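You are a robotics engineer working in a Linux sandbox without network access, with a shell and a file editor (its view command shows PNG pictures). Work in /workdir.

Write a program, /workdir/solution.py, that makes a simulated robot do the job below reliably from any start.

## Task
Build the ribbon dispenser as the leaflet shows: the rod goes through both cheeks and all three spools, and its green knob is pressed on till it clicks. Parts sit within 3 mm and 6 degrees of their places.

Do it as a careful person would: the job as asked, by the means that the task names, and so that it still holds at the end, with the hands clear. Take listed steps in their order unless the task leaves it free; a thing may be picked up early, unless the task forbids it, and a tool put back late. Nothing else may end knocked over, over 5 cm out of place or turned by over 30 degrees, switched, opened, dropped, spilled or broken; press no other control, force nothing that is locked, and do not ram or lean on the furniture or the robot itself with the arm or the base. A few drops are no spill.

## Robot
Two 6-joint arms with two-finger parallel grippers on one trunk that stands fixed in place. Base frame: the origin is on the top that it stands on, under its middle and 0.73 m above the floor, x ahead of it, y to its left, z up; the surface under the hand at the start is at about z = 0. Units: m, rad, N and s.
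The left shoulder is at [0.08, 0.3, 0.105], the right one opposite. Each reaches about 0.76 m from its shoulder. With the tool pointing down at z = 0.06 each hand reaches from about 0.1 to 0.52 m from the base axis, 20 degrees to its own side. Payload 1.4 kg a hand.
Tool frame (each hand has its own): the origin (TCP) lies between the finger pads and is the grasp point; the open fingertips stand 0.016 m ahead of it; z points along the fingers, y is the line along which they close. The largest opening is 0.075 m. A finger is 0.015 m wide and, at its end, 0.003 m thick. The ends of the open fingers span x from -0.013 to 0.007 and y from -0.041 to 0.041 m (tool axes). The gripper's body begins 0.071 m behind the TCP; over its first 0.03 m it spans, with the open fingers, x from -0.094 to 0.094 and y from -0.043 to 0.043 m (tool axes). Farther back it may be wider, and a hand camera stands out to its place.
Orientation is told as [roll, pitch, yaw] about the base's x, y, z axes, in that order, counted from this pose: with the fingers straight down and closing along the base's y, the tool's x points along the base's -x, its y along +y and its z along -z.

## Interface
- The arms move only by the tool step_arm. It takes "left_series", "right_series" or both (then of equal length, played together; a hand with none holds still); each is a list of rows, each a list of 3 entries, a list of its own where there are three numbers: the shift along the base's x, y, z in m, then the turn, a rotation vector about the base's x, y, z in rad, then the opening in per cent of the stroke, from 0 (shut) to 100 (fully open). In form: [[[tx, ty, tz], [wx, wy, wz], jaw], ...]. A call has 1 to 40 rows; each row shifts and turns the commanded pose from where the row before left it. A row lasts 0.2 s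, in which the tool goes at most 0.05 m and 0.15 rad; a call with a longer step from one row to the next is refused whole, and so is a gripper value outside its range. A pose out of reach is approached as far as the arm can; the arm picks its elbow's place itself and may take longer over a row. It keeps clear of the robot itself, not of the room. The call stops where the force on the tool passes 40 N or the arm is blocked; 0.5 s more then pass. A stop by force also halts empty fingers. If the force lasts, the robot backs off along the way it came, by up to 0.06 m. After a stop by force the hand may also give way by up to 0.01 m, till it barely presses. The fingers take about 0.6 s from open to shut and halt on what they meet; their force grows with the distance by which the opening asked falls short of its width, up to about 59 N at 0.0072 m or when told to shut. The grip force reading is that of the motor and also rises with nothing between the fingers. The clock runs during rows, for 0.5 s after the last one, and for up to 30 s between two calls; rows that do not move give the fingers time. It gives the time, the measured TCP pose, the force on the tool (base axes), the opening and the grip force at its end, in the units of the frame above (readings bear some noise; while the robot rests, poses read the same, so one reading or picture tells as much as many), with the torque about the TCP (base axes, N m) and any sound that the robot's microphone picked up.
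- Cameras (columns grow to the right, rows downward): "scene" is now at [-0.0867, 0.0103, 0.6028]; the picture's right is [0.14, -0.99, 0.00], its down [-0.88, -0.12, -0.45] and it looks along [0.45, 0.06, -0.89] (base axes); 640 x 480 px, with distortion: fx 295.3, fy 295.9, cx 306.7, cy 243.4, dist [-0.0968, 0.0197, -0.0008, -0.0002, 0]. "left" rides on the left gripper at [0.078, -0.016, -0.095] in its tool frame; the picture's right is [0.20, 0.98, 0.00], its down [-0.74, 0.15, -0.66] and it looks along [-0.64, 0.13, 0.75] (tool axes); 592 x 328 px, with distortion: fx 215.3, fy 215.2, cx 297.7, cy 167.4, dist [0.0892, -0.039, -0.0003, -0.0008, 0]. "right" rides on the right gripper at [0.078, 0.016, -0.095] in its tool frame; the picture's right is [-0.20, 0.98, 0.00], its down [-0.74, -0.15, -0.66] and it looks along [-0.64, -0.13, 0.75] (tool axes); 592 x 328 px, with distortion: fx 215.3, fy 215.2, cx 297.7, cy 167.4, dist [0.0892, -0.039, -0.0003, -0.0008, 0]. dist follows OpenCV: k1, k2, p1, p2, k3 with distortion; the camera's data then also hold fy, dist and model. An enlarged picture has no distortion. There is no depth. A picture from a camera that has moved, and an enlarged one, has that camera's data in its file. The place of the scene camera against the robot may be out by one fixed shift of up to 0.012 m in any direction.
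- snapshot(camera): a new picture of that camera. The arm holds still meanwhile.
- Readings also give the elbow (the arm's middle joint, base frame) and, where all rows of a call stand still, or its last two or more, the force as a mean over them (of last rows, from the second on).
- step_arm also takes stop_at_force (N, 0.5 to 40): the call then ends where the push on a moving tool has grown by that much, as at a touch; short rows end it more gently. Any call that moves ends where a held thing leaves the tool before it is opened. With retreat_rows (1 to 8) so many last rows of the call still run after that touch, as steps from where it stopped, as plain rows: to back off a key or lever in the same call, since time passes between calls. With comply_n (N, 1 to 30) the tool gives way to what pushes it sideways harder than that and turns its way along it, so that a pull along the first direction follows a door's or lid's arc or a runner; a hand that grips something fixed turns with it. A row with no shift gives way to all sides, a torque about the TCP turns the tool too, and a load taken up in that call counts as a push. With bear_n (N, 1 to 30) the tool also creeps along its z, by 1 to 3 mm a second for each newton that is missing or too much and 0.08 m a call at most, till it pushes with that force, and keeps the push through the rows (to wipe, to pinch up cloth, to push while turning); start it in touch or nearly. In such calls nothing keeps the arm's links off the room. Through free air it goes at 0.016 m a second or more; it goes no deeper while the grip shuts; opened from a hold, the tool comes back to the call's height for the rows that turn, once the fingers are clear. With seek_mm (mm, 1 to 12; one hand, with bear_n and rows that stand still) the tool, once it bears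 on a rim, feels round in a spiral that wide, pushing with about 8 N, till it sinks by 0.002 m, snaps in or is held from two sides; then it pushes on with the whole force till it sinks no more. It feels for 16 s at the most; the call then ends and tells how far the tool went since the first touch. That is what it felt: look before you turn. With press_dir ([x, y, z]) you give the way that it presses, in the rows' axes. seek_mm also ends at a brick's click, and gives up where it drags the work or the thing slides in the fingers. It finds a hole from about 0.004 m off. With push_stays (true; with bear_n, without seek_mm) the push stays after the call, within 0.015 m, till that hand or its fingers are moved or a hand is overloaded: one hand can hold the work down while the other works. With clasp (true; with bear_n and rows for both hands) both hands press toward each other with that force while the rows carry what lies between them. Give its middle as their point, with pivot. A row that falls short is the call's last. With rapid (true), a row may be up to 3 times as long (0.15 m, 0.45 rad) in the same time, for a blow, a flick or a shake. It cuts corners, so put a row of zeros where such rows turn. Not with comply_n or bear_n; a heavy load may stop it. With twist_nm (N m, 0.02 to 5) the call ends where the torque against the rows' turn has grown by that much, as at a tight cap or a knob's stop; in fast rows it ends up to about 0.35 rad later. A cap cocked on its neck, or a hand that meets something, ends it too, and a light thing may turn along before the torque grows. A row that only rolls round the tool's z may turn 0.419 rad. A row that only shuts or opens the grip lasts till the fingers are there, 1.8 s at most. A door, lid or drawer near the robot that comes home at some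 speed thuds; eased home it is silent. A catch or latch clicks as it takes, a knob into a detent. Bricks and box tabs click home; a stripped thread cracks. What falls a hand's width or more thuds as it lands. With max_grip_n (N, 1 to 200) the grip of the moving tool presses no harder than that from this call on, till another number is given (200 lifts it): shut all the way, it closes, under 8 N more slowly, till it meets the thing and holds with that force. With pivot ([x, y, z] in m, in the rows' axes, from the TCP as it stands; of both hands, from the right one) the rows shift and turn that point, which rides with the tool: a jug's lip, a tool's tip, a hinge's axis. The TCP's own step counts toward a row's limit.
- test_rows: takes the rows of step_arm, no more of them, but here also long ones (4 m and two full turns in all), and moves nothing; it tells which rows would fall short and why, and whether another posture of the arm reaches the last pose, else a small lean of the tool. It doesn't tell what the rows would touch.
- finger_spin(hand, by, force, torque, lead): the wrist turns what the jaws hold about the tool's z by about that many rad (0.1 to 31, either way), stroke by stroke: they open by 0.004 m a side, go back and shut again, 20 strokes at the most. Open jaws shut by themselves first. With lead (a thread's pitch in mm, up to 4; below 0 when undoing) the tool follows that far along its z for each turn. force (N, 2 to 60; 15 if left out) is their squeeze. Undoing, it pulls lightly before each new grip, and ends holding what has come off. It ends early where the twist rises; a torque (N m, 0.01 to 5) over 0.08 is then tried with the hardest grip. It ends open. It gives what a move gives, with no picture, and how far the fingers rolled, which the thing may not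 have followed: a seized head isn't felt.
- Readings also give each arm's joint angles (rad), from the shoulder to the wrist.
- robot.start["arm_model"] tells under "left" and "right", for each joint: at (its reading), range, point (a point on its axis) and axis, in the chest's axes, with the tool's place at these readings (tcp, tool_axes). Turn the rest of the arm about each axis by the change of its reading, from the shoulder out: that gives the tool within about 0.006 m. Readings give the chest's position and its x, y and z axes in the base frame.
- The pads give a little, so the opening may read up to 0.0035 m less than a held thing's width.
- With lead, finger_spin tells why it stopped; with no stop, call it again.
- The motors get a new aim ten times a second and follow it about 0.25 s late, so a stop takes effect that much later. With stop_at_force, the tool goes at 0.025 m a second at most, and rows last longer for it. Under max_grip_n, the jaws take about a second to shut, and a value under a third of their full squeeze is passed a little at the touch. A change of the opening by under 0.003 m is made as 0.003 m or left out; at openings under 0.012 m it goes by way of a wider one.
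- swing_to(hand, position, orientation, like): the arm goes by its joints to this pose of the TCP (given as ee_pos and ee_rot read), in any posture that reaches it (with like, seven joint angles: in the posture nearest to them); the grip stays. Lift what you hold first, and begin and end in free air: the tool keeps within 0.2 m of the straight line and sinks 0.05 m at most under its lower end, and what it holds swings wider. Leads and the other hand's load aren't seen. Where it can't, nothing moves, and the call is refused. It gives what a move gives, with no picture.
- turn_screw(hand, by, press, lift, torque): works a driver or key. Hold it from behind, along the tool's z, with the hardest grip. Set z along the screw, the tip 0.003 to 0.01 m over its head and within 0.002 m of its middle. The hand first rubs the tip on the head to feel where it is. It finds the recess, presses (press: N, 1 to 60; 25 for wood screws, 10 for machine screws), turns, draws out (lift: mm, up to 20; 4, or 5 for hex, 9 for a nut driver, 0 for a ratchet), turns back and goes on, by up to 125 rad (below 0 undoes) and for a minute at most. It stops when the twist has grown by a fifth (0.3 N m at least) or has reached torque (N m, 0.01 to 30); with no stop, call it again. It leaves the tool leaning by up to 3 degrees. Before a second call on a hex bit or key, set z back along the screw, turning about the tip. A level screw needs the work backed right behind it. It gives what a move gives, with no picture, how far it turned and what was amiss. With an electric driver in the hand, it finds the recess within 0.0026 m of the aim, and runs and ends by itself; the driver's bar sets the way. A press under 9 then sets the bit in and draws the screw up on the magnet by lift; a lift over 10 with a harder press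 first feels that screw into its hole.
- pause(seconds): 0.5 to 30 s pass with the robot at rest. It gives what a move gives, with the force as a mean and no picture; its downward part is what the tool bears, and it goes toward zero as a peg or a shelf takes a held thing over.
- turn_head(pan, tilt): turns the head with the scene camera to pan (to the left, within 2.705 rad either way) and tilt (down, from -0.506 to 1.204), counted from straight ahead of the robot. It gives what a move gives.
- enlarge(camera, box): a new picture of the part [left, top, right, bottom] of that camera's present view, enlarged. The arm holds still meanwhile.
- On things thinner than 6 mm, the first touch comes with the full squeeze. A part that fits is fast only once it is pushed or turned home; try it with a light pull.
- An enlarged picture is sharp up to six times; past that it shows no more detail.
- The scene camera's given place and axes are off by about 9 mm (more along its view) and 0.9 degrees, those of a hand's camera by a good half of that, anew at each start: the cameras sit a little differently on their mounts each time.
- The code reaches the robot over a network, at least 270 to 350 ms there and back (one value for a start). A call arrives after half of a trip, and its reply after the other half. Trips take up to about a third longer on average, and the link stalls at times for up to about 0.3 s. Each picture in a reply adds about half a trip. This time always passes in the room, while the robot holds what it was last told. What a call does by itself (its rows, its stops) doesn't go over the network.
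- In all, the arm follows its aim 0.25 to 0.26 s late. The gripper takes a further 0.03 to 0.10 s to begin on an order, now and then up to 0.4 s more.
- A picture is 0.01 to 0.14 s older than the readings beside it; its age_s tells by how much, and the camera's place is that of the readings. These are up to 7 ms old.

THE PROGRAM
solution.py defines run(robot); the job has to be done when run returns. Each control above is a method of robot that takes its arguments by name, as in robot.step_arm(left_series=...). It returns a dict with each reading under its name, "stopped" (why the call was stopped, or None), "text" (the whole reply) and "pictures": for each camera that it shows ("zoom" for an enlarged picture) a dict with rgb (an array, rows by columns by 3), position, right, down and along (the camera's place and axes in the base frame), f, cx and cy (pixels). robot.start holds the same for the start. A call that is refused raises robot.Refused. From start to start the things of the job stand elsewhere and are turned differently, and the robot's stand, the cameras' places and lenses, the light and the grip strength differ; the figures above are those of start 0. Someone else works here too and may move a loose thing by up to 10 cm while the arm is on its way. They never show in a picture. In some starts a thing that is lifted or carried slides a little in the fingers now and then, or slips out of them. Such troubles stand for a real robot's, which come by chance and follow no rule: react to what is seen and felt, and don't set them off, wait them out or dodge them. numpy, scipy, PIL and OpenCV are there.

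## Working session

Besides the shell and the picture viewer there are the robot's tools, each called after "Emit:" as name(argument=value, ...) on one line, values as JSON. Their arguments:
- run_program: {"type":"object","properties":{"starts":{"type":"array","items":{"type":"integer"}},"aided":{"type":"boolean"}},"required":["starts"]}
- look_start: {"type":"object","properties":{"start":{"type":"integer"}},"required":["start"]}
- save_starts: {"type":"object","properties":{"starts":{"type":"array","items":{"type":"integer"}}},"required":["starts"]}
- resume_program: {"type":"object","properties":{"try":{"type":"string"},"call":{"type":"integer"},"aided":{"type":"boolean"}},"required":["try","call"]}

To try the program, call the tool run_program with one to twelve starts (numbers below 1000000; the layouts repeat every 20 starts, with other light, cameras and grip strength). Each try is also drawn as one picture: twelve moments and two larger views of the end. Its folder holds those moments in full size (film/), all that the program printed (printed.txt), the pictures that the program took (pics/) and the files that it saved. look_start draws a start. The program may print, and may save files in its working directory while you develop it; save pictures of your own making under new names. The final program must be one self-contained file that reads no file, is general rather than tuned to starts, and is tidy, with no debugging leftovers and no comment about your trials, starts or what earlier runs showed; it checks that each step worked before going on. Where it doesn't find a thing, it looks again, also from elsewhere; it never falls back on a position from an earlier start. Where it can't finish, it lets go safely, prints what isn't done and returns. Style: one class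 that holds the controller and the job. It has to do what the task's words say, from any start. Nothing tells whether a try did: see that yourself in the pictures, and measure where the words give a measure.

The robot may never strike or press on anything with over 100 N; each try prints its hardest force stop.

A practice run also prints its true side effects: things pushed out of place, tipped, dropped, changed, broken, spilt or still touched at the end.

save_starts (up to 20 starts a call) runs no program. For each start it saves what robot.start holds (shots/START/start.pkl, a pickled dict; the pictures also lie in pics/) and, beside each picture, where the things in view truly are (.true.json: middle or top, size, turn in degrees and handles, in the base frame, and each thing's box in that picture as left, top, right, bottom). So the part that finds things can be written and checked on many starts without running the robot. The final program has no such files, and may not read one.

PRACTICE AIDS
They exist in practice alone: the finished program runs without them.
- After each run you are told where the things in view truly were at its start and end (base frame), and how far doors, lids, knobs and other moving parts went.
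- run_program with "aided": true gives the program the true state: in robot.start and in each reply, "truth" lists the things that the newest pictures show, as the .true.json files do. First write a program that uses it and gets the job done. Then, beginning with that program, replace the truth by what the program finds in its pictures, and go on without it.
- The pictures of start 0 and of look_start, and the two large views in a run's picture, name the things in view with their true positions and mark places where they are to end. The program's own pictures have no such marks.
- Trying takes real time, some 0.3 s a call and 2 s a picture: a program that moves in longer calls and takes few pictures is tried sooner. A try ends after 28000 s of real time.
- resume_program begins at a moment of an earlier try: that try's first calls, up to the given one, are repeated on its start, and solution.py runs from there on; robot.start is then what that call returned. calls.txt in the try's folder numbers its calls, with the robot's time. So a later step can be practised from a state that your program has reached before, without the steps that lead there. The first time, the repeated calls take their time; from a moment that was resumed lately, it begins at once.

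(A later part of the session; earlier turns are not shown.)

```bash
cd /workdir && cat src/c_vision.py
```

```text
# ---------------------------------------------------------------- pictures

COLOURS = ["other", "wood", "white", "grey", "black", "red", "yellow", "blue", "green", "table"]


def ramp(value, none, full):
    return np.clip((value - none) / (full - none), 0, 1)


def log_colour(rgb):
    """Log brightness, redness and blueness."""
    level = np.log(rgb.astype(np.float32) + 8)
    return np.stack([level[..., 1], level[..., 0] - level[..., 1], level[..., 2] - level[..., 1]], -1)


def table_colour(rgb, before=None):
    """The green table's colour in this picture; all other colours are judged against it."""
    tone = log_colour(cv2.resize(rgb, None, fx=0.25, fy=0.25, interpolation=cv2.INTER_AREA)).reshape(-1, 3)
    if before is None:
        table = (tone[:, 1] < -0.05) & (tone[:, 2] < -0.03) & (tone[:, 0] > 4.2)
    else:
        table = (np.abs(tone[:, 1:] - before[1:]).max(1) < 0.09) & (tone[:, 0] > 4.0)
    if table.mean() < 0.06:
        return np.array([5.1, -0.17, -0.2]) if before is None else before
    return np.median(tone[table], 0)


def likeness(tone, rgb):
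    """How well each pixel fits each of COLOURS, from 0 to 1."""
    light, red, blue = tone[..., 0], tone[..., 1], tone[..., 2]
    glare = ramp(rgb[..., 0], 246, 252)
    grey = ramp(red, -0.08, 0.02) * ramp(red, 0.45, 0.33) * ramp(blue, -0.15, -0.03) * ramp(blue, 0.5, 0.35)
    black = grey * ramp(light, -0.35, -0.65)
    wood = ramp(red, 0.06, 0.2) * ramp(red, 1.1, 0.85) * np.maximum(ramp(blue, 0.12, 0.0), ramp(light, 0.1, 0.3))
    return np.stack([
        1 - 0.8 * black,
        np.maximum(wood, glare),
        ramp(red, 0.0, 0.08) * ramp(red, 0.6, 0.4) * ramp(blue, -0.2, -0.08) * ramp(light, -1.1, -0.7),
        grey * ramp(light, 0.1, -0.1) * ramp(light, -1.2, -0.9),
        black,
        ramp(red, 0.55, 0.8) * ramp(blue, -0.3, -0.1),
        ramp(red, 0.0, 0.12) * ramp(red, 0.8, 0.6) * ramp(blue, -0.2, -0.45),
        ramp(blue, 0.22, 0.42) * ramp(red, 0.35, 0.2),
        ramp(red, -0.1, -0.25) * ramp(blue, 0.25, 0.1),
        ramp(np.abs(red), 0.16, 0.08) * ramp(np.abs(blue), 0.22, 0.12) * ramp(light, -1.2, -0.8)], -1)


def camera_pose(picture):
    axes = np.array([picture["right"], picture["down"], picture["along"]]).T
    return frame(picture["position"], Rotation.from_matrix(axes).as_matrix())


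def lens_matrix(picture):
    return np.array([[picture["f"], 0, picture["cx"]], [0, picture.get("fy", picture["f"]), picture["cy"]], [0, 0, 1]])


def make_view(picture, camera):
    """A picture without lens distortion, ready for measuring; camera is the body that took it."""
    rgb, lens = np.ascontiguousarray(picture["rgb"]), lens_matrix(picture)
    if picture.get("dist") is not None:
        rgb = cv2.undistort(rgb, lens, np.array(picture["dist"], float))
    return SimpleNamespace(rgb=rgb, smooth=cv2.GaussianBlur(rgb.astype(np.float32), (0, 0), 0.6), layers={},
                           table=table_colour(rgb, camera.table), camera=camera, size=np.array(rgb.shape[1::-1]),
                           focal=np.diag(lens)[:2].copy(), centre=lens[:2, 2])


def layer(view, blur):
    """Tone (3 channels) and colour likeness of the smoothed picture."""
    if blur not in view.layers:
        smooth = cv2.GaussianBlur(view.rgb.astype(np.float32), (0, 0), blur)
        tone = (log_colour(smooth) - view.table).astype(np.float32)
        view.layers[blur] = tone, likeness(tone, smooth).astype(np.float32)
    return view.layers[blur]


def project(view, points):
    local = apply(inverse(where(view.camera)), points)
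    return local[..., :2] / np.maximum(local[..., 2:], 1e-3) * view.focal + view.centre


def rays(view, pixels):
    flat = (np.asarray(pixels, float) - view.centre) / view.focal
    return unit(np.concatenate([flat, np.ones(flat.shape[:-1] + (1,))], -1)) @ where(view.camera)[:3, :3].T


def zoom_box(camera, points, margin):
    """The part of a camera's picture that holds these points with a margin round them."""
    size = np.array(camera.picture["rgb"].shape[1::-1])
    local = apply(inverse(where(camera)), points)
    local = np.vstack([local + margin * np.array([a, a, 0]) for a in (1, -1)])
    flat = np.clip(local[:, :2] / np.maximum(local[:, 2:], 0.02), -1.4, 1.4)
    pixels = cv2.projectPoints(np.c_[flat, np.ones(len(flat))], np.zeros(3), np.zeros(3), lens_matrix(camera.picture),
                               np.array(camera.picture["dist"], float))[0].reshape(-1, 2).clip(0, size)
    half = size * np.clip((np.ptp(pixels, axis=0) / size).max(), 1 / 6, 1) / 2
    middle = np.clip((pixels.min(0) + pixels.max(0)) / 2, half, size - half)
    return np.rint(np.r_[middle - half, middle + half]).astype(int).tolist()


# ---------------------------------------------------------------- fitting shapes to pictures
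# A body (part, hand or camera) rides on a parent or stands in the world. Its slack says how far it may be from
# where it is expected, along and about its own axes.

def slack(shift, turn):
    return np.r_[np.broadcast_to(shift, 3) * MM, np.broadcast_to(turn, 3) * DEG] + 1e-7


def attach(thing, parent, pose, play):
    thing.parent, thing.slack = parent, play
    thing.local = thing.expected = pose if parent is None else inverse(where(parent)) @ pose
    return thing


def body(name, shape, parent, pose, play):
    return attach(SimpleNamespace(name=name, shape=shape, seen=0.0, count=0), parent, pose, play)


def where(thing):
    return thing.local if thing.parent is None else where(thing.parent) @ thing.local


def lineage(thing):
    return [] if thing is None else [thing] + lineage(thing.parent)


def rides_on(thing, carrier):
    return any(link is carrier for link in lineage(thing))


def corners(thing):
    return apply(where(thing), np.vstack([part.corners for part in thing.shape.solids]))


def cast(eye, directions, scene, inset=0.0):
    """Distance to the first solid along each ray, that solid's colour, and how far its face there looks up."""
    distance, upward = np.full(len(directions), np.inf), np.ones(len(directions))
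    colour = np.zeros(len(directions), int)
    for thing in scene:
        pose = where(thing)
        origin, local = apply(inverse(pose), eye), directions @ pose[:3, :3]
        for part in thing.shape.solids:
            to_middle = part.middle - origin
            near = np.flatnonzero(to_middle @ to_middle - (local @ to_middle) ** 2 < part.radius ** 2)
            if not len(near):
                continue
            rate = local[near] @ part.planes[:, :3].T
            reach = -(part.planes[:, :3] @ origin + part.planes[:, 3] + inset) / np.where(rate == 0, 1e-12, rate)
            face = np.where(rate < 0, reach, -np.inf).argmax(1)
            enter = reach[np.arange(len(near)), face]
            hit = (enter < np.where(rate >= 0, reach, np.inf).min(1)) & (enter > 0) & (enter < distance[near])
            distance[near[hit]] = enter[hit]
            colour[near[hit]] = COLOURS.index(part.colour)
            upward[near[hit]] = part.planes[face[hit], :3] @ pose[2, :3]
    return distance, colour, upward


def visible_edges(view, thing, scene, margin, most=500):
    """The edge points of a thing that show in a view, with the colours due on their two sides."""
    pose, camera = where(thing), where(view.camera)
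    edges, eye = thing.shape.edges, camera[:3, 3]
    sight = edges[:, :3] - apply(inverse(pose), eye)
    edges = edges[(sight * edges[:, 6:9]).sum(1) * (sight * edges[:, 9:]).sum(1) <= 0]
    points = apply(pose, edges[:, :3])
    pixels = project(view, points)
    along = project(view, apply(pose, edges[:, :3] + MM * edges[:, 3:6])) - pixels
    depth = (points - eye) @ camera[:3, 2]
    keep = ((pixels > 3) & (pixels < view.size - 4)).all(1) & (depth > 0.02)
    keep = np.flatnonzero(keep & (np.linalg.norm(along, axis=1) * depth > 0.25 * MM * view.focal[0]))
    length = np.linalg.norm(points[keep] - eye, axis=1)
    keep = keep[cast(eye, unit(points[keep] - eye), scene, 0.12 * MM)[0] > length]
    if len(keep) > most:
        keep = keep[np.linspace(0, len(keep) - 1, most).astype(int)]
    normal = unit(along[keep])[:, ::-1] * [1, -1]
    beside = np.vstack([pixels[keep] - margin * normal, pixels[keep] + margin * normal])
    _, sides, upward = (values.reshape(2, -1) for values in cast(eye, rays(view, beside), scene))
    shows = (sides != COLOURS.index("black")).any(0)
    return SimpleNamespace(points=points[keep[shows]], pixels=pixels[keep[shows]], normal=normal[shows],
                           sides=sides.T[shows], shading=(upward[1] - upward[0])[shows])


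def contrast(step):
    return np.sqrt(step[..., 0] ** 2 + 6 * step[..., 1] ** 2 + 3 * step[..., 2] ** 2)


def edge_score(view, pixels, normal, sides, gap):
    """How much each of several placements (pixels: placements by points by 2) looks like these edges."""
    tone, like = layer(view, gap / 2)
    inside = ((pixels > 0) & (pixels < view.size - 1)).all(-1)
    tones, fit = [], 1.0
    for sign, colour in zip((-1, 1), sides):
        spot = np.clip(np.rint(pixels + sign * gap * normal), 0, view.size - 1).astype(np.int32)
        index = spot[..., 1] * view.size[0] + spot[..., 0]
        tones.append(np.take(tone.reshape(-1, 3), index, 0))
        fit = fit * np.take(like, index * len(COLOURS) + colour)
    same = sides[0] == sides[1]
    change = tones[1] - tones[0]
    change[..., 0] *= np.where(same, 1.0, 0.35)
    score = fit * np.minimum(contrast(change) / np.where(same, 0.3, 0.7), 1) * np.where(same, 0.6, 1.0)
    weight = ((normal @ normal.T) ** 16).sum(1) ** -0.6
    return np.where(inside, score, 0.25) @ weight / weight.sum()


def search(view, things, scene, mover, spread, gaps=(12, 7, 3), seed=0):
    """Moves one body, with all that rides on it, to where the things' edges fit the view best."""
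    random, start, pose = np.random.default_rng(seed), mover.local, where(mover)
    riding, size = rides_on(view.camera, mover), 40 + 20 * int((spread > 1e-4).sum())
    twists = random.normal(size=(size, 6)) * spread * np.linspace(0, 1.5, size)[:, None] ** 0.5
    for gap in gaps:
        edges = [visible_edges(view, thing, scene, gap, 60 + 180 // len(things)) for thing in things]
        points, normal = (np.vstack([getattr(part, key) for part in edges]) for key in ("points", "normal"))
        sides = np.hstack([part.sides for part in edges])
        if len(points) < 8:
            return
        points = apply(inverse(pose if riding else where(mover)), points)
        score, trial = np.full(size, -np.inf), twists
        for _ in range(12):
            shifts, turns = trial[:, None, :3], rot(trial[:, 3:])
            moved = (points - shifts) @ turns if riding else points @ turns.transpose(0, 2, 1) + shifts
            new = edge_score(view, project(view, apply(pose, moved)), normal, sides, gap)
            new -= 0.002 * np.square(trial / spread).sum(1)
            twists, score = np.where((new > score)[:, None], trial, twists), np.maximum(new, score)
            leaders = twists[np.argsort(-score)[random.integers(size // 6, size=size)]]
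            trial = twists + random.uniform(0.2, 0.9, (size, 1)) * (leaders - twists) + \
                random.uniform(0.05, 0.7, (size, 1)) * (random.permutation(twists) - random.permutation(twists))
        best = twists[score.argmax()]
        mover.local = start @ frame(best[:3], rot(best[3:]))


def sample(image, spots):
    spots = spots.astype(np.float32)
    return cv2.remap(image, spots[..., 0], spots[..., 1], cv2.INTER_LINEAR, borderMode=cv2.BORDER_REPLICATE)


def find_edges(view, edges, reach):
    """Looks across each edge point for the real edge: its offset in pixels and how clear it is."""
    steps = np.arange(-reach - 3, reach + 3.1, 0.5)
    line = edges.pixels[:, None] + steps[:, None] * edges.normal[:, None]
    along = edges.normal[:, None, ::-1] * [1, -1]
    rgb = sum(sample(view.smooth, line + shift * along) for shift in (-3, -1.5, 0, 1.5, 3)) / 5
    tone = log_colour(rgb) - view.table
    like, rows = likeness(tone, rgb), np.arange(len(rgb))
    fit = like[rows, :-12, edges.sides[:, 0]] * like[rows, 12:, edges.sides[:, 1]]
    level = (rgb[:, 2:-10] + rgb[:, 10:-2]) / 2 + 8
    slope = (rgb[:, 8:-4] - rgb[:, 4:-8]) / level
    slope = np.stack([slope[..., 1], slope[..., 0] - slope[..., 1], slope[..., 2] - slope[..., 1]], -1)
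    same = (edges.sides[:, 0] == edges.sides[:, 1])[:, None]
    strength = contrast(slope)
    clear = fit * ramp(strength, np.where(same, 0.025, 0.06), np.where(same, 0.14, 0.35))
    middle = strength[:, 1:-1]
    peak = (middle >= strength[:, :-2]) & (middle > strength[:, 2:])
    offsets = steps[7:-7]
    merit = peak * clear[:, 1:-1] * middle ** 0.5 * np.exp(-0.5 * (offsets / (0.6 * reach)) ** 2)
    k = merit.argmax(1)
    low, top, high = strength[rows, k], strength[rows, k + 1], strength[rows, k + 2]
    fraction = np.clip((high - low) / np.maximum(2 * (2 * top - low - high), 1e-6), -0.5, 0.5)
    return offsets[k] + 0.5 * fraction, (peak * clear[:, 1:-1])[rows, k]


def refine(views, things, scene, reaches=(6, 4, 2.5), free=None):
    """Fits the free bodies (else the things, cameras and their carriers) to the views; notes how much was seen."""
    free = free or [link for end in things + [view.camera for view in views] for link in lineage(end)]
    bodies = {b.name: b for b in free}
    slot = {name: slice(6 * i, 6 * i + 6) for i, name in enumerate(bodies)}
    spread = np.concatenate([b.slack for b in bodies.values()])
    for reach in reaches:
        rows, offsets, weights, owners = [np.zeros((0, len(spread)))], [[]], [[]], []
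        for view in views:
            eye, axes = where(view.camera)[:3, 3], where(view.camera)[:3, :3]
            for thing in things:
                edges = visible_edges(view, thing, scene, 3)
                if not len(edges.points):
                    continue
                offset, clear = find_edges(view, edges, reach)
                local = (edges.points - eye) @ axes
                pull = edges.normal * view.focal / local[:, 2:]
                pull = np.c_[pull, -(pull * local[:, :2]).sum(1) / local[:, 2]] @ axes.T
                row = np.zeros((len(local), len(spread)))
                for sign, end in ((1, thing), (-1, view.camera)):
                    for link in (link for link in lineage(end) if link.name in bodies):
                        own = pull @ where(link)[:3, :3]
                        lever = apply(inverse(where(link)), edges.points)
                        row[:, slot[link.name]] += sign * np.c_[own, np.cross(lever, own)]
                rows.append(row * spread)
                offsets.append(offset)
                weights.append(clear)
                owners += [(thing.name, view.camera.name)] * len(local)
        rows, offsets, weights = np.vstack(rows), np.concatenate(offsets), np.concatenate(weights)
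        drift = np.concatenate([twist_to(frame(), inverse(b.expected) @ b.local) for b in bodies.values()]) / spread
        step = np.zeros(len(spread))
        for scale in np.linspace(reach / 2, max(0.7, reach / 5), 6):
            weight = 0.3 * weights / (1 + ((offsets - rows @ step) / scale) ** 2) ** 2
            firmness = rows.T @ (rows * weight[:, None]) + np.eye(len(spread))
            step = np.linalg.solve(firmness, rows.T @ (weight * offsets) - drift)
        for name, b in bodies.items():
            twist = (step * spread)[slot[name]]
            b.local = b.local @ frame(twist[:3], rot(twist[3:]))
    owners = np.array(owners, str).reshape(-1, 2)
    found = ramp(weights, 0.05, 0.4) * (np.abs(offsets - rows @ step) < 1.3)
    for thing in things:
        mine = owners[:, 0] == thing.name
        thing.count, thing.seen = found[mine].sum(), found[mine].sum() / max(mine.sum(), 1)
        thing.seen_by = {view.camera.name: found[part].sum() / max(part.sum(), 10)
                         for view in views for part in [mine & (owners[:, 1] == view.camera.name)]}


def lock_on(view, things, scene, mover, spreads):
    """Fits one body to a view, from where it is and after a search of each width; keeps the best fit."""
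    free = [mover] + [thing for thing in things if thing.parent is not None and thing is not mover]
    start, fits = [b.local for b in free], []
    for seed, spread in enumerate([None, *spreads]):
        for b, place in zip(free, start):
            b.local = place
        if spread is not None:
            search(view, things, scene, mover, spread, seed=seed)
        refine([view], things, scene, free=free)
        fits.append((sum(thing.count for thing in things), [b.local for b in free]))
    note("   lock", mover.name, [int(fit[0]) for fit in fits])
    for b, place in zip(free, max(fits, key=lambda fit: fit[0])[1]):
        b.local = place
```

```bash
cd /workdir && cat src/d_find.py src/e_arms.py src/f_plan.py
```

```text
# ---------------------------------------------------------------- finding things on the table

CELL = 4 * MM
MAP_LOW, MAP_HIGH = np.array([-0.08, -0.6]), np.array([0.6, 0.56])


def table_map(view, image, height):
    """An image of the view resampled onto a grid on the table (rows along x, columns along y)."""
    xs, ys = (np.arange(low, high, CELL) for low, high in zip(MAP_LOW, MAP_HIGH))
    grid = np.stack([*np.meshgrid(xs, ys, indexing="ij"), np.full((len(xs), len(ys)), height)], -1)
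    pixels = project(view, grid).astype(np.float32)
    return cv2.remap(np.ascontiguousarray(image), pixels[..., 0], pixels[..., 1], cv2.INTER_LINEAR)


def board_guesses(view, name, count):
    """Likely poses of a wooden board: rectangles of its size that are not table, with table round them."""
    tone, like = layer(view, 0.7)
    wood, table = like[..., COLOURS.index("wood")], like[..., COLOURS.index("table")]
    if name == "base":
        wood = wood * (0.6 + 0.4 * ramp(tone[..., 1], 0.33, 0.45))
    on_it = {"rod rest": ["green"], "rack": []}.get(name, list(SPOOLS))
    filled = np.max([wood] + [like[..., COLOURS.index(colour)] for colour in on_it], 0)
    filled, table = (table_map(view, image, 0.012) for image in (filled, table))
    half = np.array(BOARDS[name]) * MM
    offsets = np.stack(np.meshgrid(*[np.arange(-33, 34) * CELL] * 2, indexing="ij"), -1)
    yaws = np.arange(0, 180, 7.5) * DEG
    scores = []
    for yaw in yaws:
        beyond = (np.abs(offsets @ rot(Z * yaw)[:2, :2]) - half).max(-1)
        inner, rim = (mask / mask.sum() for mask in (beyond < 0, (beyond > 0.005) & (beyond < 0.02)))
        scores.append(cv2.filter2D(filled, -1, inner) ** 2 * cv2.filter2D(table, -1, rim))
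    best, which = np.max(scores, 0), np.argmax(scores, 0)
    guesses = []
    for _ in range(count):
        i, j = np.unravel_index(best.argmax(), best.shape)
        if best[i, j] < 0.08:
            break
        guesses.append(frame([*(MAP_LOW + CELL * np.array([i, j])), 0], rot(Z * yaws[which[i, j]])))
        cv2.circle(best, (int(j), int(i)), 12, 0, -1)
    return guesses


def blob_guesses(view, mask, height, area):
    """Middles of the patches of a mask whose size comes nearest to that area (square metres)."""
    patches = (table_map(view, mask.astype(np.float32), height) > 0.5).astype(np.uint8)
    count, _, stats, middles = cv2.connectedComponentsWithStats(patches)
    misfit = np.abs(np.log(stats[1:, cv2.CC_STAT_AREA] * CELL ** 2 / area))
    return [np.r_[MAP_LOW + CELL * middles[1 + k, ::-1], height] for k in np.argsort(misfit) if misfit[k] < 1.8]


# ---------------------------------------------------------------- arms

HANDS = ("left", "right")
JOINTS = [0, 1, 3, 4, 5, 6]
STROKE = 0.075


def tool_axes(yaw, tilt):
    """Fingers down, then leant away from the hand's camera by tilt, then turned about the vertical (degrees)."""
    return rot(Z * yaw * DEG) @ rot(-Y * tilt * DEG) @ DOWN


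def arm_model(model, chest):
    return SimpleNamespace(rest=np.array(model["at"])[JOINTS], limits=np.array(model["range"])[JOINTS],
                           points=np.array(model["point"])[JOINTS] + chest, axes=unit(np.array(model["axis"])[JOINTS]),
                           tool=frame(np.array(model["tcp"]) + chest, rot(rotvec(np.array(model["tool_axes"]).T))))


def forward(arm, angles):
    """Tool poses, Jacobians and joint places for rows of joint angles."""
    moved = np.tile(np.eye(4), (len(angles), 1, 1))
    points, axes = [], []
    for point, axis, turn in zip(arm.points, arm.axes, (angles - arm.rest).T):
        points.append(moved[:, :3, :3] @ point + moved[:, :3, 3])
        axes.append(moved[:, :3, :3] @ axis)
        joint = np.tile(np.eye(4), (len(angles), 1, 1))
        joint[:, :3, :3] = rot(turn[:, None] * axis)
        joint[:, :3, 3] = point - joint[:, :3, :3] @ point
        moved = moved @ joint
    tool, points, axes = moved @ arm.tool, np.stack(points, 1), np.stack(axes, 1)
    return tool, np.concatenate([np.cross(axes, tool[:, None, :3, 3] - points), axes], 2).transpose(0, 2, 1), points


def solve_arm(arm, poses):
    """Joint angles for tool poses, and how far each set stays inside its limits (below 0: out of reach)."""
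    poses = np.reshape(poses, (-1, 4, 4))
    wrists = poses[:, :3, :3] @ apply(inverse(arm.tool), arm.points[4]) + poses[:, :3, 3]
    bearing = heading((wrists - arm.points[0]).T) - heading(arm.points[4] - arm.points[0])
    angles = np.tile(arm.rest, (len(poses), 1))
    angles[:, 0] += bearing * np.sign(arm.axes[0, 2])
    left_over = forward(arm, angles)[0][:, :3, :3].transpose(0, 2, 1) @ poses[:, :3, :3]
    roll = np.arctan2(left_over[:, 1, 0] - left_over[:, 0, 1], left_over[:, 0, 0] + left_over[:, 1, 1])
    angles[:, 5] += roll * np.sign(arm.axes[5] @ arm.tool[:3, 2])
    for _ in range(16):
        tool, jacobian, _ = forward(arm, angles)
        miss = np.c_[poses[:, :3, 3] - tool[:, :3, 3], rotvec(poses[:, :3, :3] @ tool[:, :3, :3].transpose(0, 2, 1))]
        across = jacobian.transpose(0, 2, 1)
        step = np.linalg.solve(across @ jacobian + 1e-5 * np.eye(6), across @ miss[..., None])[..., 0]
        angles += step * np.minimum(1, 0.4 / (np.abs(step).max(1, keepdims=True) + 1e-9))
    angles[:, 5] = wrap(angles[:, 5])
    margin = np.minimum(angles - arm.limits[:, 0], arm.limits[:, 1] - angles).min(1)
    margin = np.minimum(margin, angles[:, 2] - 0.3)
    return angles, np.where(np.abs(miss).max(1) < 1e-3, margin, -1.0)


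def arm_shape(arm, angles):
    """Shoulder, upper arm and forearm in the world's frame."""
    points = forward(arm, angles[None])[2][0] / MM
    points = [points[0] * [1, 1, 0], *points[1:5]]
    ball = 34 * np.vstack([np.eye(3), -np.eye(3)]) @ rot(Z * (heading(points[3] - points[0]) + np.pi / 4)).T
    return union(*[solid(np.vstack([a + ball, b + ball]), "other", False) for a, b in zip(points, points[1:])])


def clearance(points, scene):
    """How near any of these points comes to the table or to a thing."""
    nearest = points[:, 2].min()
    for thing in scene:
        local = apply(inverse(where(thing)), points)
        for part in thing.shape.solids:
            near = local[np.linalg.norm(local - part.middle, axis=1) < part.radius + max(nearest, 0)]
            if len(near):
                nearest = min(nearest, (near @ part.planes[:, :3].T + part.planes[:, 3]).max(1).min())
    return nearest


# ---------------------------------------------------------------- where parts wait and where they go

ON_TABLE = slack((3, 3, 0.2), (0.1, 0.1, 2))
SHIFTED = slack((10, 10, 0), (0, 0, 5))
IN_SLOT = slack(0.4, (0.7, 2, 0.7))
IN_TROUGH = slack((5, 1, 1), (0, 2, 2))
WAITING = {"cheek 1": ("rack", (26, 0, 15 + HOLE), IN_SLOT), "cheek 2": ("rack", (-26, 0, 15 + HOLE), IN_SLOT),
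           "red": ("spool rest", (56, 0, 36), IN_TROUGH), "yellow": ("spool rest", (-60, 0, 36), IN_TROUGH),
           "blue": ("spool rest", (-4, 0, 36), IN_TROUGH), "rod": ("rod rest", (79.5, 26, 22.5), IN_TROUGH),
           "knob": ("rod rest", (-70, -24, 22), IN_TROUGH)}
PLACES = {"cheek 1": -SLOT, "cheek 2": SLOT, "rod": 0.081, "knob": -0.083,
          **{colour: bay * MM for colour, (_, bay) in SPOOLS.items()}}
WORK_SPOT, WORK_YAW = np.array([0.22, 0.02]), -90 * DEG
HOVER = 0.035


def raised(pose, height):
    return nudge(pose, [0, 0, height, 0, 0, 0])


def grips(name):
    """Ways to hold a part: the tool's pose in the part's frame. The final ones serve to fit the part."""
    def family(yaws, tilts, spot, pad, width, final, cost=0.0):
        return [SimpleNamespace(pose=frame((spot - tool_axes(yaw, tilt) @ pad) * MM, tool_axes(yaw, tilt)), cost=cost,
                                width=width * MM, opening=min((width + 22) * MM, STROKE), final=final)
                for yaw in yaws for tilt in tilts]
    faces, sides = (90, -90), (0, 180)
    if name == "base":
        return family(sides, (0, 15), (0, 0, PLATE + 3), (3, 0, 16), 54, True)
    if name in CHEEKS:
        return family(faces, (-10, 0, 10, 20, 30), (0, 0, 12), (-3, 0, 3), 8, True)
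    if name in SPOOLS:
        return family(faces, (0,), (0, 0, 15), (-2, 0, 0), SPOOLS[name][0], True)
    if name == "rod":
        return family((180,), (35,), (2, 0, 0), (0, 0, 6), 24, True) + \
            family(sides, (-20, 0, 20, 35), (-30, 0, 0), (0, 0, 11), 10, False)
    return family((0,), (35,), (-1, 0, 0), (2, 0, 10), 24, True) + \
        family(faces, (-15, 0, 20, 35), (0, 0, 0), (0, 0, 10), 22, False) + \
        family(sides, (-15, 0, 20), (0, 0, 0), (0, 0, 10), 24, False)


def equivalents(name, pose):
    """The poses in which a part looks the same."""
    if name in CHEEKS:
        return [pose, pose @ frame(axes=rot(Z * np.pi))]
    if name == "base":
        return [pose]
    turns = [pose @ frame(axes=rot(X * turn)) for turn in np.arange(0, 360, 10) * DEG]
    return turns + [turn @ frame(axes=rot(Z * np.pi)) for turn in turns] * (name in SPOOLS)


def hand_points(gap, camera):
    """Points spread through a hand, for testing what it would touch."""
    return np.vstack([(part.corners[:, None] * share + part.corners * (1 - share))[np.triu_indices(len(part.corners))]
                      for part in hand_shape(gap, camera).solids for share in (0.3, 0.7)])


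def board_gaps(spots, yaws, obstacles):
    """For the base at each spot and yaw, its distance to each obstacle (middle, yaw, half size, height)."""
    gaps = []
    for middle, yaw, half, _ in obstacles:
        offset, turn = spots - middle, yaws - yaw
        mixing = np.abs([np.cos(turn), np.sin(turn)])
        apart = [np.abs(offset[..., 0] * np.cos(along + k * np.pi / 2) + offset[..., 1] * np.sin(along + k * np.pi / 2))
                 - own[k] - other[0] * mixing[k] - other[1] * mixing[1 - k]
                 for along, own, other in ((yaws, np.array(BOARDS["base"]) * MM, half),
                                           (yaw, half, np.array(BOARDS["base"]) * MM)) for k in (0, 1)]
        gaps.append(np.max(np.broadcast_arrays(*apart), 0))
    return np.stack(gaps, -1)


def grid(*ranges):
    return np.stack(np.meshgrid(*ranges, indexing="ij"), -1).reshape(-1, len(ranges))


def work_place(obstacles):
    """Where the base is free and lies across between the arms, with the knob's end on the left: x, y and yaw."""
    places = grid(np.arange(0.13, 0.33, 0.005), np.arange(-0.08, 0.12, 0.005), WORK_YAW + np.arange(-20, 21, 5) * DEG)
    room = board_gaps(places[:, :2], places[:, 2], obstacles).min(-1)
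    cost = np.linalg.norm((places[:, :2] - WORK_SPOT) * [1, 1.5], axis=1) + 0.15 * np.abs(places[:, 2] - WORK_YAW)
    return places[np.argmin(cost + 4 * np.maximum(0, 0.02 - room))]


def base_way(start, end, obstacles):
    """Places from start to end that keep the base off the obstacles, or else over the lowest; and their heights."""
    vias = grid(np.arange(0.1, 0.34, 0.02), np.arange(-0.16, 0.17, 0.02), [0, 0.15, 0.5], [0, 0.15, 0.5])
    turn = end[2] - start[2]
    stops = [np.broadcast_to(start, (len(vias), 3)), np.c_[vias[:, :2], start[2] + turn * vias[:, 2]],
             np.c_[vias[:, :2], end[2] - turn * vias[:, 3]], np.broadcast_to(end, (len(vias), 3))]
    ways = np.concatenate([np.linspace(a, b, 13, axis=1)[:, 1:] for a, b in zip(stops, stops[1:])], 1)
    gaps = board_gaps(ways[..., :2], ways[..., 2], obstacles)
    tops = np.array([obstacle[3] for obstacle in obstacles])
    length = np.linalg.norm(vias[:, :2] - start[:2], axis=1) + np.linalg.norm(vias[:, :2] - end[:2], axis=1)
    best = np.argmin((ramp(gaps, 0.025, -0.01) ** 2 * tops).sum((1, 2)) + 0.1 * length)
    return ways[best], ((gaps[best] < 0.008) * tops).max(-1)
```

```bash
cd /workdir && cat src/g_control.py
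```

```text
# ---------------------------------------------------------------- the robot at work

class DispenserBuilder:
    """Keeps a model of the hands and the parts, fits it to what the cameras see and moves by it."""

    def __init__(self, robot):
        self.robot, self.reading = robot, robot.start
        self.shapes, self.things = all_shapes(), {}
        self.hands, self.cameras = {}, {}
        for name in HANDS:
            hand = self.hands[name] = body(name + " hand", None, None, self.read_pose(name), slack(8, 3))
            hand.arm = arm_model(robot.start["arm_model"][name], robot.start["chest position"])
            hand.links = body(name + " arm", None, None, frame(), slack(0, 0))
            hand.errors, hand.opening, hand.load, hand.grip = np.zeros(9), STROKE, None, None
        for name, picture in robot.start["pictures"].items():
            camera = self.cameras[name] = body(name, None, self.hands.get(name), camera_pose(picture), slack(0, 0))
            camera.picture, camera.table = picture, table_colour(picture["rgb"])
        shoulders = [hand.arm.points[0] for hand in self.hands.values()]
        self.stand = body("stand", stand_shape(shoulders), None, frame(), slack(0, 0))
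        self.follow_readings()

    # ------------------------------------------------------------ readings and motion

    def read_pose(self, hand):
        axes = Rotation.from_euler("xyz", self.reading[hand + "_ee_rot"]).as_matrix() @ DOWN
        return frame(self.reading[hand + "_ee_pos"], axes)

    def angles(self, hand):
        return np.array(self.reading[hand + "_joint angles"])[JOINTS]

    def gap(self, hand):
        return self.reading[hand + "_finger_gap"]

    def error_effect(self, hand, angles):
        """How offsets of the six joints and of the arm's foot move the tool away from its reading."""
        return np.c_[forward(self.hands[hand].arm, angles[None])[1][0], np.eye(6, 3)]

    def follow_readings(self):
        for name, hand in self.hands.items():
            error = self.error_effect(name, self.angles(name)) @ hand.errors
            hand.local = hand.expected = nudge(self.read_pose(name), error)
            hand.shape = hand_shape(self.gap(name), self.cameras[name].local)
            hand.links.shape = arm_shape(hand.arm, self.angles(name))

    def learn_errors(self):
        for name, hand in self.hands.items():
            effect = self.error_effect(name, self.angles(name))
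            spread = effect * np.r_[[1.0 * DEG] * 6, [2 * MM] * 3] ** 2
            hand.errors = hand.errors + spread.T @ np.linalg.solve(spread @ effect.T, twist_to(hand.expected, hand.local))
            note("   hand", name, show(twist_to(hand.expected, hand.local)), "error", show(twist_to(self.read_pose(name), hand.local)), self.angles(name).tolist()) if not np.allclose(hand.expected, hand.local) else None
            hand.expected = hand.local

    def as_read(self, hand, pose):
        """The reading at which the tool truly has this pose."""
        angles, margin = solve_arm(self.hands[hand].arm, pose)
        error = self.error_effect(hand, angles[0] if margin[0] > -0.3 else self.angles(hand)) @ self.hands[hand].errors
        return nudge(pose, -error)

    def rows(self, hand, path, pace):
        """Rows for step_arm that lead through these true poses at pace metres a row."""
        rows, last = [], self.read_pose(hand)
        jaw = float(np.clip(100 * self.hands[hand].opening / STROKE, 0, 100))
        for pose in path:
            pose = self.as_read(hand, pose)
            twist, last = twist_to(last, pose), pose
            count = 1 + int(max(np.linalg.norm(twist[:3]) / pace, np.linalg.norm(twist[3:]) / min(0.14, 8 * pace)))
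            rows += [[(twist[:3] / count).tolist(), (twist[3:] / count).tolist(), jaw]] * count
        return rows + [[[0, 0, 0], [0, 0, 0], jaw]] * (not rows)

    def move(self, paths, pace=0.03, **options):
        """Leads one hand or both along their paths; tells whether they went all the way."""
        series = {hand + "_series": self.rows(hand, path, pace) for hand, path in paths.items()}
        length = max(map(len, series.values()))
        for rows in series.values():
            rows += [[[0, 0, 0], [0, 0, 0], rows[-1][2]]] * (length - len(rows))
        for first in range(0, length, 40):
            self.reading = self.robot.step_arm(**{key: rows[first:first + 40] for key, rows in series.items()}, **options)
            if self.reading["stopped"]:
                break
        self.follow_readings()
        return not self.reading["stopped"]

    def route(self, hand, goal, height=0.115):
        """Up, over by the joints at a safe height, and down to the goal."""
        arm, start = self.hands[hand].arm, self.hands[hand].local
        ends = []
        for pose in (start, goal):
            lifts = np.linspace(max(height - pose[2, 3], 0), 0, 8)
            angles, margin = solve_arm(arm, [raised(pose, lift) for lift in lifts])
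            ends.append(angles[np.argmax(np.minimum(margin, 0.03))])
        count = 2 + int(np.abs(ends[1] - ends[0]).max() / 0.13)
        return [*forward(arm, np.linspace(*ends, count))[0], goal]

    def park(self, *hands):
        paths = {}
        for hand in hands:
            side = np.sign(self.hands[hand].arm.points[0, 1])
            goal = frame(self.hands[hand].arm.points[0] * [1, 1, 0] + [0.15, 0.11 * side, 0.13], tool_axes(10 * side, 0))
            if np.linalg.norm(twist_to(self.hands[hand].local, goal)[:3]) > 0.02:
                paths[hand] = self.route(hand, goal)
        if paths:
            self.move(paths, 0.045)

    # ------------------------------------------------------------ looking

    def scene(self):
        robot = [part for hand in self.hands.values() for part in (hand, hand.links)]
        return [*self.things.values(), *robot, self.stand]

    def view(self, camera, points=None, margin=0.015):
        """A new picture, enlarged round the points if there are any."""
        if points is None:
            picture = self.robot.snapshot(camera=camera)["pictures"][camera]
        else:
            box = zoom_box(self.cameras[camera], points, margin)
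            picture = self.robot.enlarge(camera=camera, box=box)["pictures"]["zoom"]
        return make_view(picture, self.cameras[camera])

    def calibrate(self):
        """Finds how the hands' cameras sit by their own fingers, and the scene camera by the plates under the arms."""
        scene_camera = self.cameras["scene"]
        self.robot.turn_head(pan=0.0, tilt=float(88 * DEG - np.arctan(235 / scene_camera.picture["f"])))
        self.park(*HANDS)
        picture = self.robot.snapshot(camera="scene")["pictures"]["scene"]
        scene_camera.table = table_colour(picture["rgb"])
        attach(scene_camera, None, camera_pose(picture), slack(10, 0.6))
        views = [make_view(picture, scene_camera)]
        search(views[0], [self.stand], [self.stand], scene_camera, slack(12, 0.5), (5, 3, 2))
        refine(views, [self.stand], [self.stand], (10, 6, 4))
        ends = self.stand.shape.edges[:, :3]
        views = [self.view("scene", ends[side * ends[:, 1] > 0], 0.03) for side in (1, -1)]
        refine(views, [self.stand], [self.stand], (20, 10, 5, 3))
        attach(scene_camera, None, scene_camera.local, slack(0, 0))
        for name, hand in self.hands.items():
            camera = self.cameras[name]
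            camera.slack = slack(4, 0.3)
            views = [self.view(name, apply(hand.local, [[0, -0.05, 0], [0, 0.05, 0]]), 0.025)]
            search(views[0], [hand], [hand], camera, camera.slack)
            refine(views, [hand], [hand])
            attach(camera, hand, where(camera), slack(0, 0))

    def family(self, root):
        return [thing for thing in self.things.values() if rides_on(thing, root)]

    def try_poses(self, root, poses, view):
        """Fits a thing on the table, with what it bears, from each of these poses; keeps the best fit."""
        family, fits = self.family(root), []
        for pose in poses:
            for thing in family:
                thing.local = thing.expected
            root.local = pose
            search(view, family, self.scene(), root, SHIFTED)
            root.expected = root.local
            refine([view], family, self.scene())
            fits.append((np.mean([thing.seen for thing in family]), [thing.local for thing in family]))
        share, places = max(fits, key=lambda fit: fit[0])
        for thing, place in zip(family, places):
            thing.local = place
        root.expected = root.local
        note("try", root.name, np.array([f[0] for f in fits]))
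        return share

    def find_board(self, name, overview):
        others = [where(self.things[other])[:3, 3] for other in BOARDS if other in self.things and other != name]
        for guess in board_guesses(overview, name, 5):
            if any(np.linalg.norm(guess[:3, 3] - other) < 0.05 for other in others):
                continue
            board = self.things[name]
            board.local = guess
            view = self.view("scene", np.vstack([corners(thing) for thing in self.family(board)]), 0.025)
            turns = np.arange(0, 360, 90 if name == "rack" else 180)[:2] * DEG
            if self.try_poses(board, [guess @ frame(axes=rot(Z * turn)) for turn in turns], view) > 0.45:
                return True
        return False

    def survey(self):
        overview = self.view("scene")
        for name in BOARDS:
            board = self.things[name] = body(name, self.shapes[name], None, frame(), ON_TABLE)
            for part, (holder, place, play) in WAITING.items():
                if holder == name:
                    self.things[part] = body(part, self.shapes[part], board, frame(np.array(place) * MM), play)
            if not self.find_board(name, overview):
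                print("not found:", name)

    def look(self, cameras, names, focus=None):
        """Fits these things, and the hands whose cameras see them, to new pictures."""
        things, scene = [self.things[name] for name in names], self.scene()
        focus = np.vstack([corners(thing) for thing in things]) if focus is None else focus
        views = [self.view(camera, focus) for camera in cameras]
        held = [thing for thing in things if any(thing is hand.load for hand in self.hands.values())]
        standing = [thing for thing in things if thing.name not in [load.name for load in held]]
        root = lineage(standing[0])[-1] if standing else None
        for view in views:
            hand = view.camera.parent
            if hand is not None and hand.load is not None and hand.load.name in names:
                lock_on(view, [hand.load], scene, hand.load, [hand.load.slack])
            if standing and hand is None:
                lock_on(view, standing, scene, root, [SHIFTED])
            elif standing:
                lock_on(view, standing, scene, hand, [hand.slack / 2.5, hand.slack])
        refine(views, things, scene, (4, 3, 2.5))
        self.learn_errors()
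        if standing:
            root.expected = root.local = frame(root.local[:3, 3] * [1, 1, 0], rot(Z * heading(root.local[:3, 0])))

    # ------------------------------------------------------------ handling parts

    def easiest(self, hand, name, poses, grip):
        """Of these poses of a part, the one at which the hand best manages this grip: its cost and its index."""
        arm, tools = self.hands[hand].arm, np.array(poses) @ grip.pose
        lean, tilt = np.arcsin(np.abs(tools[:, 2, 1]).clip(0, 1)) / DEG, np.arctan2(-tools[:, 2, 0], -tools[:, 2, 2]) / DEG
        upright = np.flatnonzero((lean < 25) & (np.abs(tilt) < 62))
        if not len(upright):
            return np.inf, None
        both = [raised(tool, lift) for tool in tools[upright] for lift in (0, HOVER)]
        margin = solve_arm(arm, both)[1].reshape(-1, 2).min(1)
        cost = np.abs(tilt[upright] - 20) / 40 + lean[upright] / 15 + 2 * ramp(margin, 0.35, 0.05) ** 2
        others = [thing for thing in self.things.values() if not rides_on(thing, self.things[name])] + [self.stand]
        for k in np.argsort(cost):
            if margin[k] > 0.06 and clearance(apply(tools[upright[k]], self.bulk(hand, grip.opening)), others) > MM / 2:
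                return cost[k] + grip.cost, upright[k]
        return np.inf, None

    def bulk(self, hand, opening):
        if (hand, opening) not in self.shapes:
            self.shapes[hand, opening] = hand_points(opening, self.cameras[hand].local)
        return self.shapes[hand, opening]

    def best_carry(self, name, start, goal, hands, final):
        """The easiest hand and grip that take a part from one pose to another."""
        best = SimpleNamespace(cost=np.inf)
        starts, goals = equivalents(name, start), equivalents(name, goal)
        for hand in hands:
            for grip in grips(name):
                take, first = self.easiest(hand, name, starts, grip) if grip.final or not final else (np.inf, None)
                put, last = self.easiest(hand, name, goals, grip) if take < best.cost else (np.inf, None)
                if take + 2 * put < best.cost:
                    best = SimpleNamespace(cost=take + 2 * put, hand=hand, grip=grip, goal=goals[last],
                                           turn=inverse(start) @ starts[first])
        return best

    def go(self, hand, path, pace=0.03, **options):
        """Moves a hand and makes sure that it got there with its load."""
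        arrived = self.move({hand: path}, pace, **options)
        load = self.hands[hand].load
        if load is not None and self.gap(hand) < self.hands[hand].grip.width - 0.005:
            raise RuntimeError(f"the {load.name} has left the hand")
        if not arrived or path and np.linalg.norm(twist_to(self.hands[hand].local, path[-1])[:3]) > 0.02:
            raise RuntimeError(f"the {hand} hand did not get to its place")

    def settle(self, hand, pose, within=0.8 * MM):
        for _ in range(4):
            miss = twist_to(self.hands[hand].local, pose)
            note("   miss", show(miss))
            if np.linalg.norm(miss[:3]) + 0.03 * np.linalg.norm(miss[3:]) < within:
                break
            self.go(hand, [pose], 0.01)

    def set_fingers(self, hand, opening, **options):
        self.hands[hand].opening = opening
        self.move({hand: []}, **options)

    def pick(self, name, carry, force):
        thing, hand, grip = self.things[name], self.hands[carry.hand], carry.grip
        names = [member.name for member in self.family(lineage(thing)[-1])]

        def aim():
            return where(thing) @ carry.turn @ grip.pose

        hand.opening = STROKE
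        self.go(carry.hand, self.route(carry.hand, raised(aim(), HOVER + 0.015)), 0.04)
        self.look(["scene", carry.hand], names)
        hand.opening = grip.opening
        self.go(carry.hand, [raised(aim(), HOVER)], 0.008)
        self.go(carry.hand, [aim()], 0.008)
        self.look([carry.hand], names)
        self.settle(carry.hand, aim(), 1.5 * MM)
        self.set_fingers(carry.hand, 0, max_grip_n=force)
        if abs(self.gap(carry.hand) - grip.width + MM) > 4 * MM:
            raise RuntimeError(f"the fingers missed the {name}")
        held = inverse(hand.local) @ where(thing) @ carry.turn
        held = frame(axes=turn_between((held @ grip.pose)[:3, 1], Y)) @ held
        held[1, 3] -= (held @ grip.pose)[1, 3]
        closing = np.abs(grip.pose[:3, 1]) > 0.5
        turn = np.where(closing, 5, 0.7) * [name in (*CHEEKS, "base"), 1, 1]
        attach(thing, hand, hand.local @ held, slack(np.where(closing, 0.5, 3), turn))
        hand.load, hand.grip = thing, grip

    def tool_for(self, hand, pose):
        """The tool's pose that brings its load to this pose."""
        return pose @ inverse(self.hands[hand].load.local)

    def release(self, hand, parent, pose, play):
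        gripper = self.hands[hand]
        self.set_fingers(hand, min(gripper.grip.width + 0.007, STROKE))
        attach(gripper.load, parent, pose, play)
        gripper.load = None
        self.go(hand, [raised(gripper.local, HOVER + 0.01)], 0.012)

    # ------------------------------------------------------------ the job

    def obstacles(self):
        found = [(np.zeros(2), 0.0, np.array([0.045, 0.045]), 0.3)]
        for name in ("rack", "spool rest", "rod rest"):
            board = self.things[name]
            top = max(corners(thing)[:, 2].max() for thing in self.family(board))
            found.append((board.local[:2, 3], heading(board.local[:3, 0]), np.array(BOARDS[name]) * MM, top))
        return found

    def base_move(self, start, end, obstacles):
        """The hand, grip and way that bring the base to its work place, or as near it as one grip can."""
        best = SimpleNamespace(cost=np.inf)
        short = wrap(end[2] - start[2])
        for turn in (short, short - np.sign(short) * 2 * np.pi):
            way, tops = base_way(start, np.r_[end[:2], start[2] + turn], obstacles)
            lift = np.clip(tops[tops < 0.2].max(initial=0) + 0.012, 0.03, 0.085)
            poses = [frame((x, y, lift), rot(Z * yaw)) for x, y, yaw in [start, *way]]
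            for hand in HANDS:
                for grip in grips("base"):
                    take, _ = self.easiest(hand, "base", [self.things["base"].local], grip)
                    margin = np.minimum.accumulate(solve_arm(self.hands[hand].arm, np.array(poses) @ grip.pose)[1])
                    stops = np.flatnonzero((margin[1:] > 0.1) & ((tops == 0) | (np.arange(len(way)) == len(way) - 1)))
                    if not len(stops):
                        continue
                    last = stops[-1]
                    rest = np.abs(way[last] - way[-1]) @ [10, 10, 1]
                    cost = 0.1 * take + 10 * (rest > 1e-6) + rest + 0.3 * abs(turn) + 20 * lift - min(margin[last + 1], 0.4)
                    if cost < best.cost:
                        best = SimpleNamespace(cost=cost, hand=hand, grip=grip, turn=frame(), poses=poses[:last + 2])
        return best

    def place_base(self):
        base = self.things["base"]
        for _ in range(4):
            obstacles = self.obstacles()
            start, end = np.r_[base.local[:2, 3], heading(base.local[:3, 0])], work_place(obstacles)
            if np.linalg.norm(end[:2] - start[:2]) < 0.015 and abs(wrap(end[2] - start[2])) < 8 * DEG:
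                return
            carry = self.base_move(start, end, obstacles)
            if carry.cost == np.inf:
                break
            note("base", start, end, carry.hand, carry.cost, carry.poses[-1][:3, 3])
            self.park(*set(HANDS) - {carry.hand})
            self.pick("base", carry, 45)
            down = raised(carry.poses[-1], -carry.poses[-1][2, 3])
            path = [carry.poses[0], *carry.poses[:0:-2][::-1]]
            self.go(carry.hand, [self.tool_for(carry.hand, pose) for pose in path], 0.018)
            self.go(carry.hand, [self.tool_for(carry.hand, raised(down, -2 * MM))], 0.006)
            self.release(carry.hand, None, down, ON_TABLE)
            self.park(carry.hand)
            self.look(["scene"], ["base"])
        raise RuntimeError("the base could not be brought between the arms")
```

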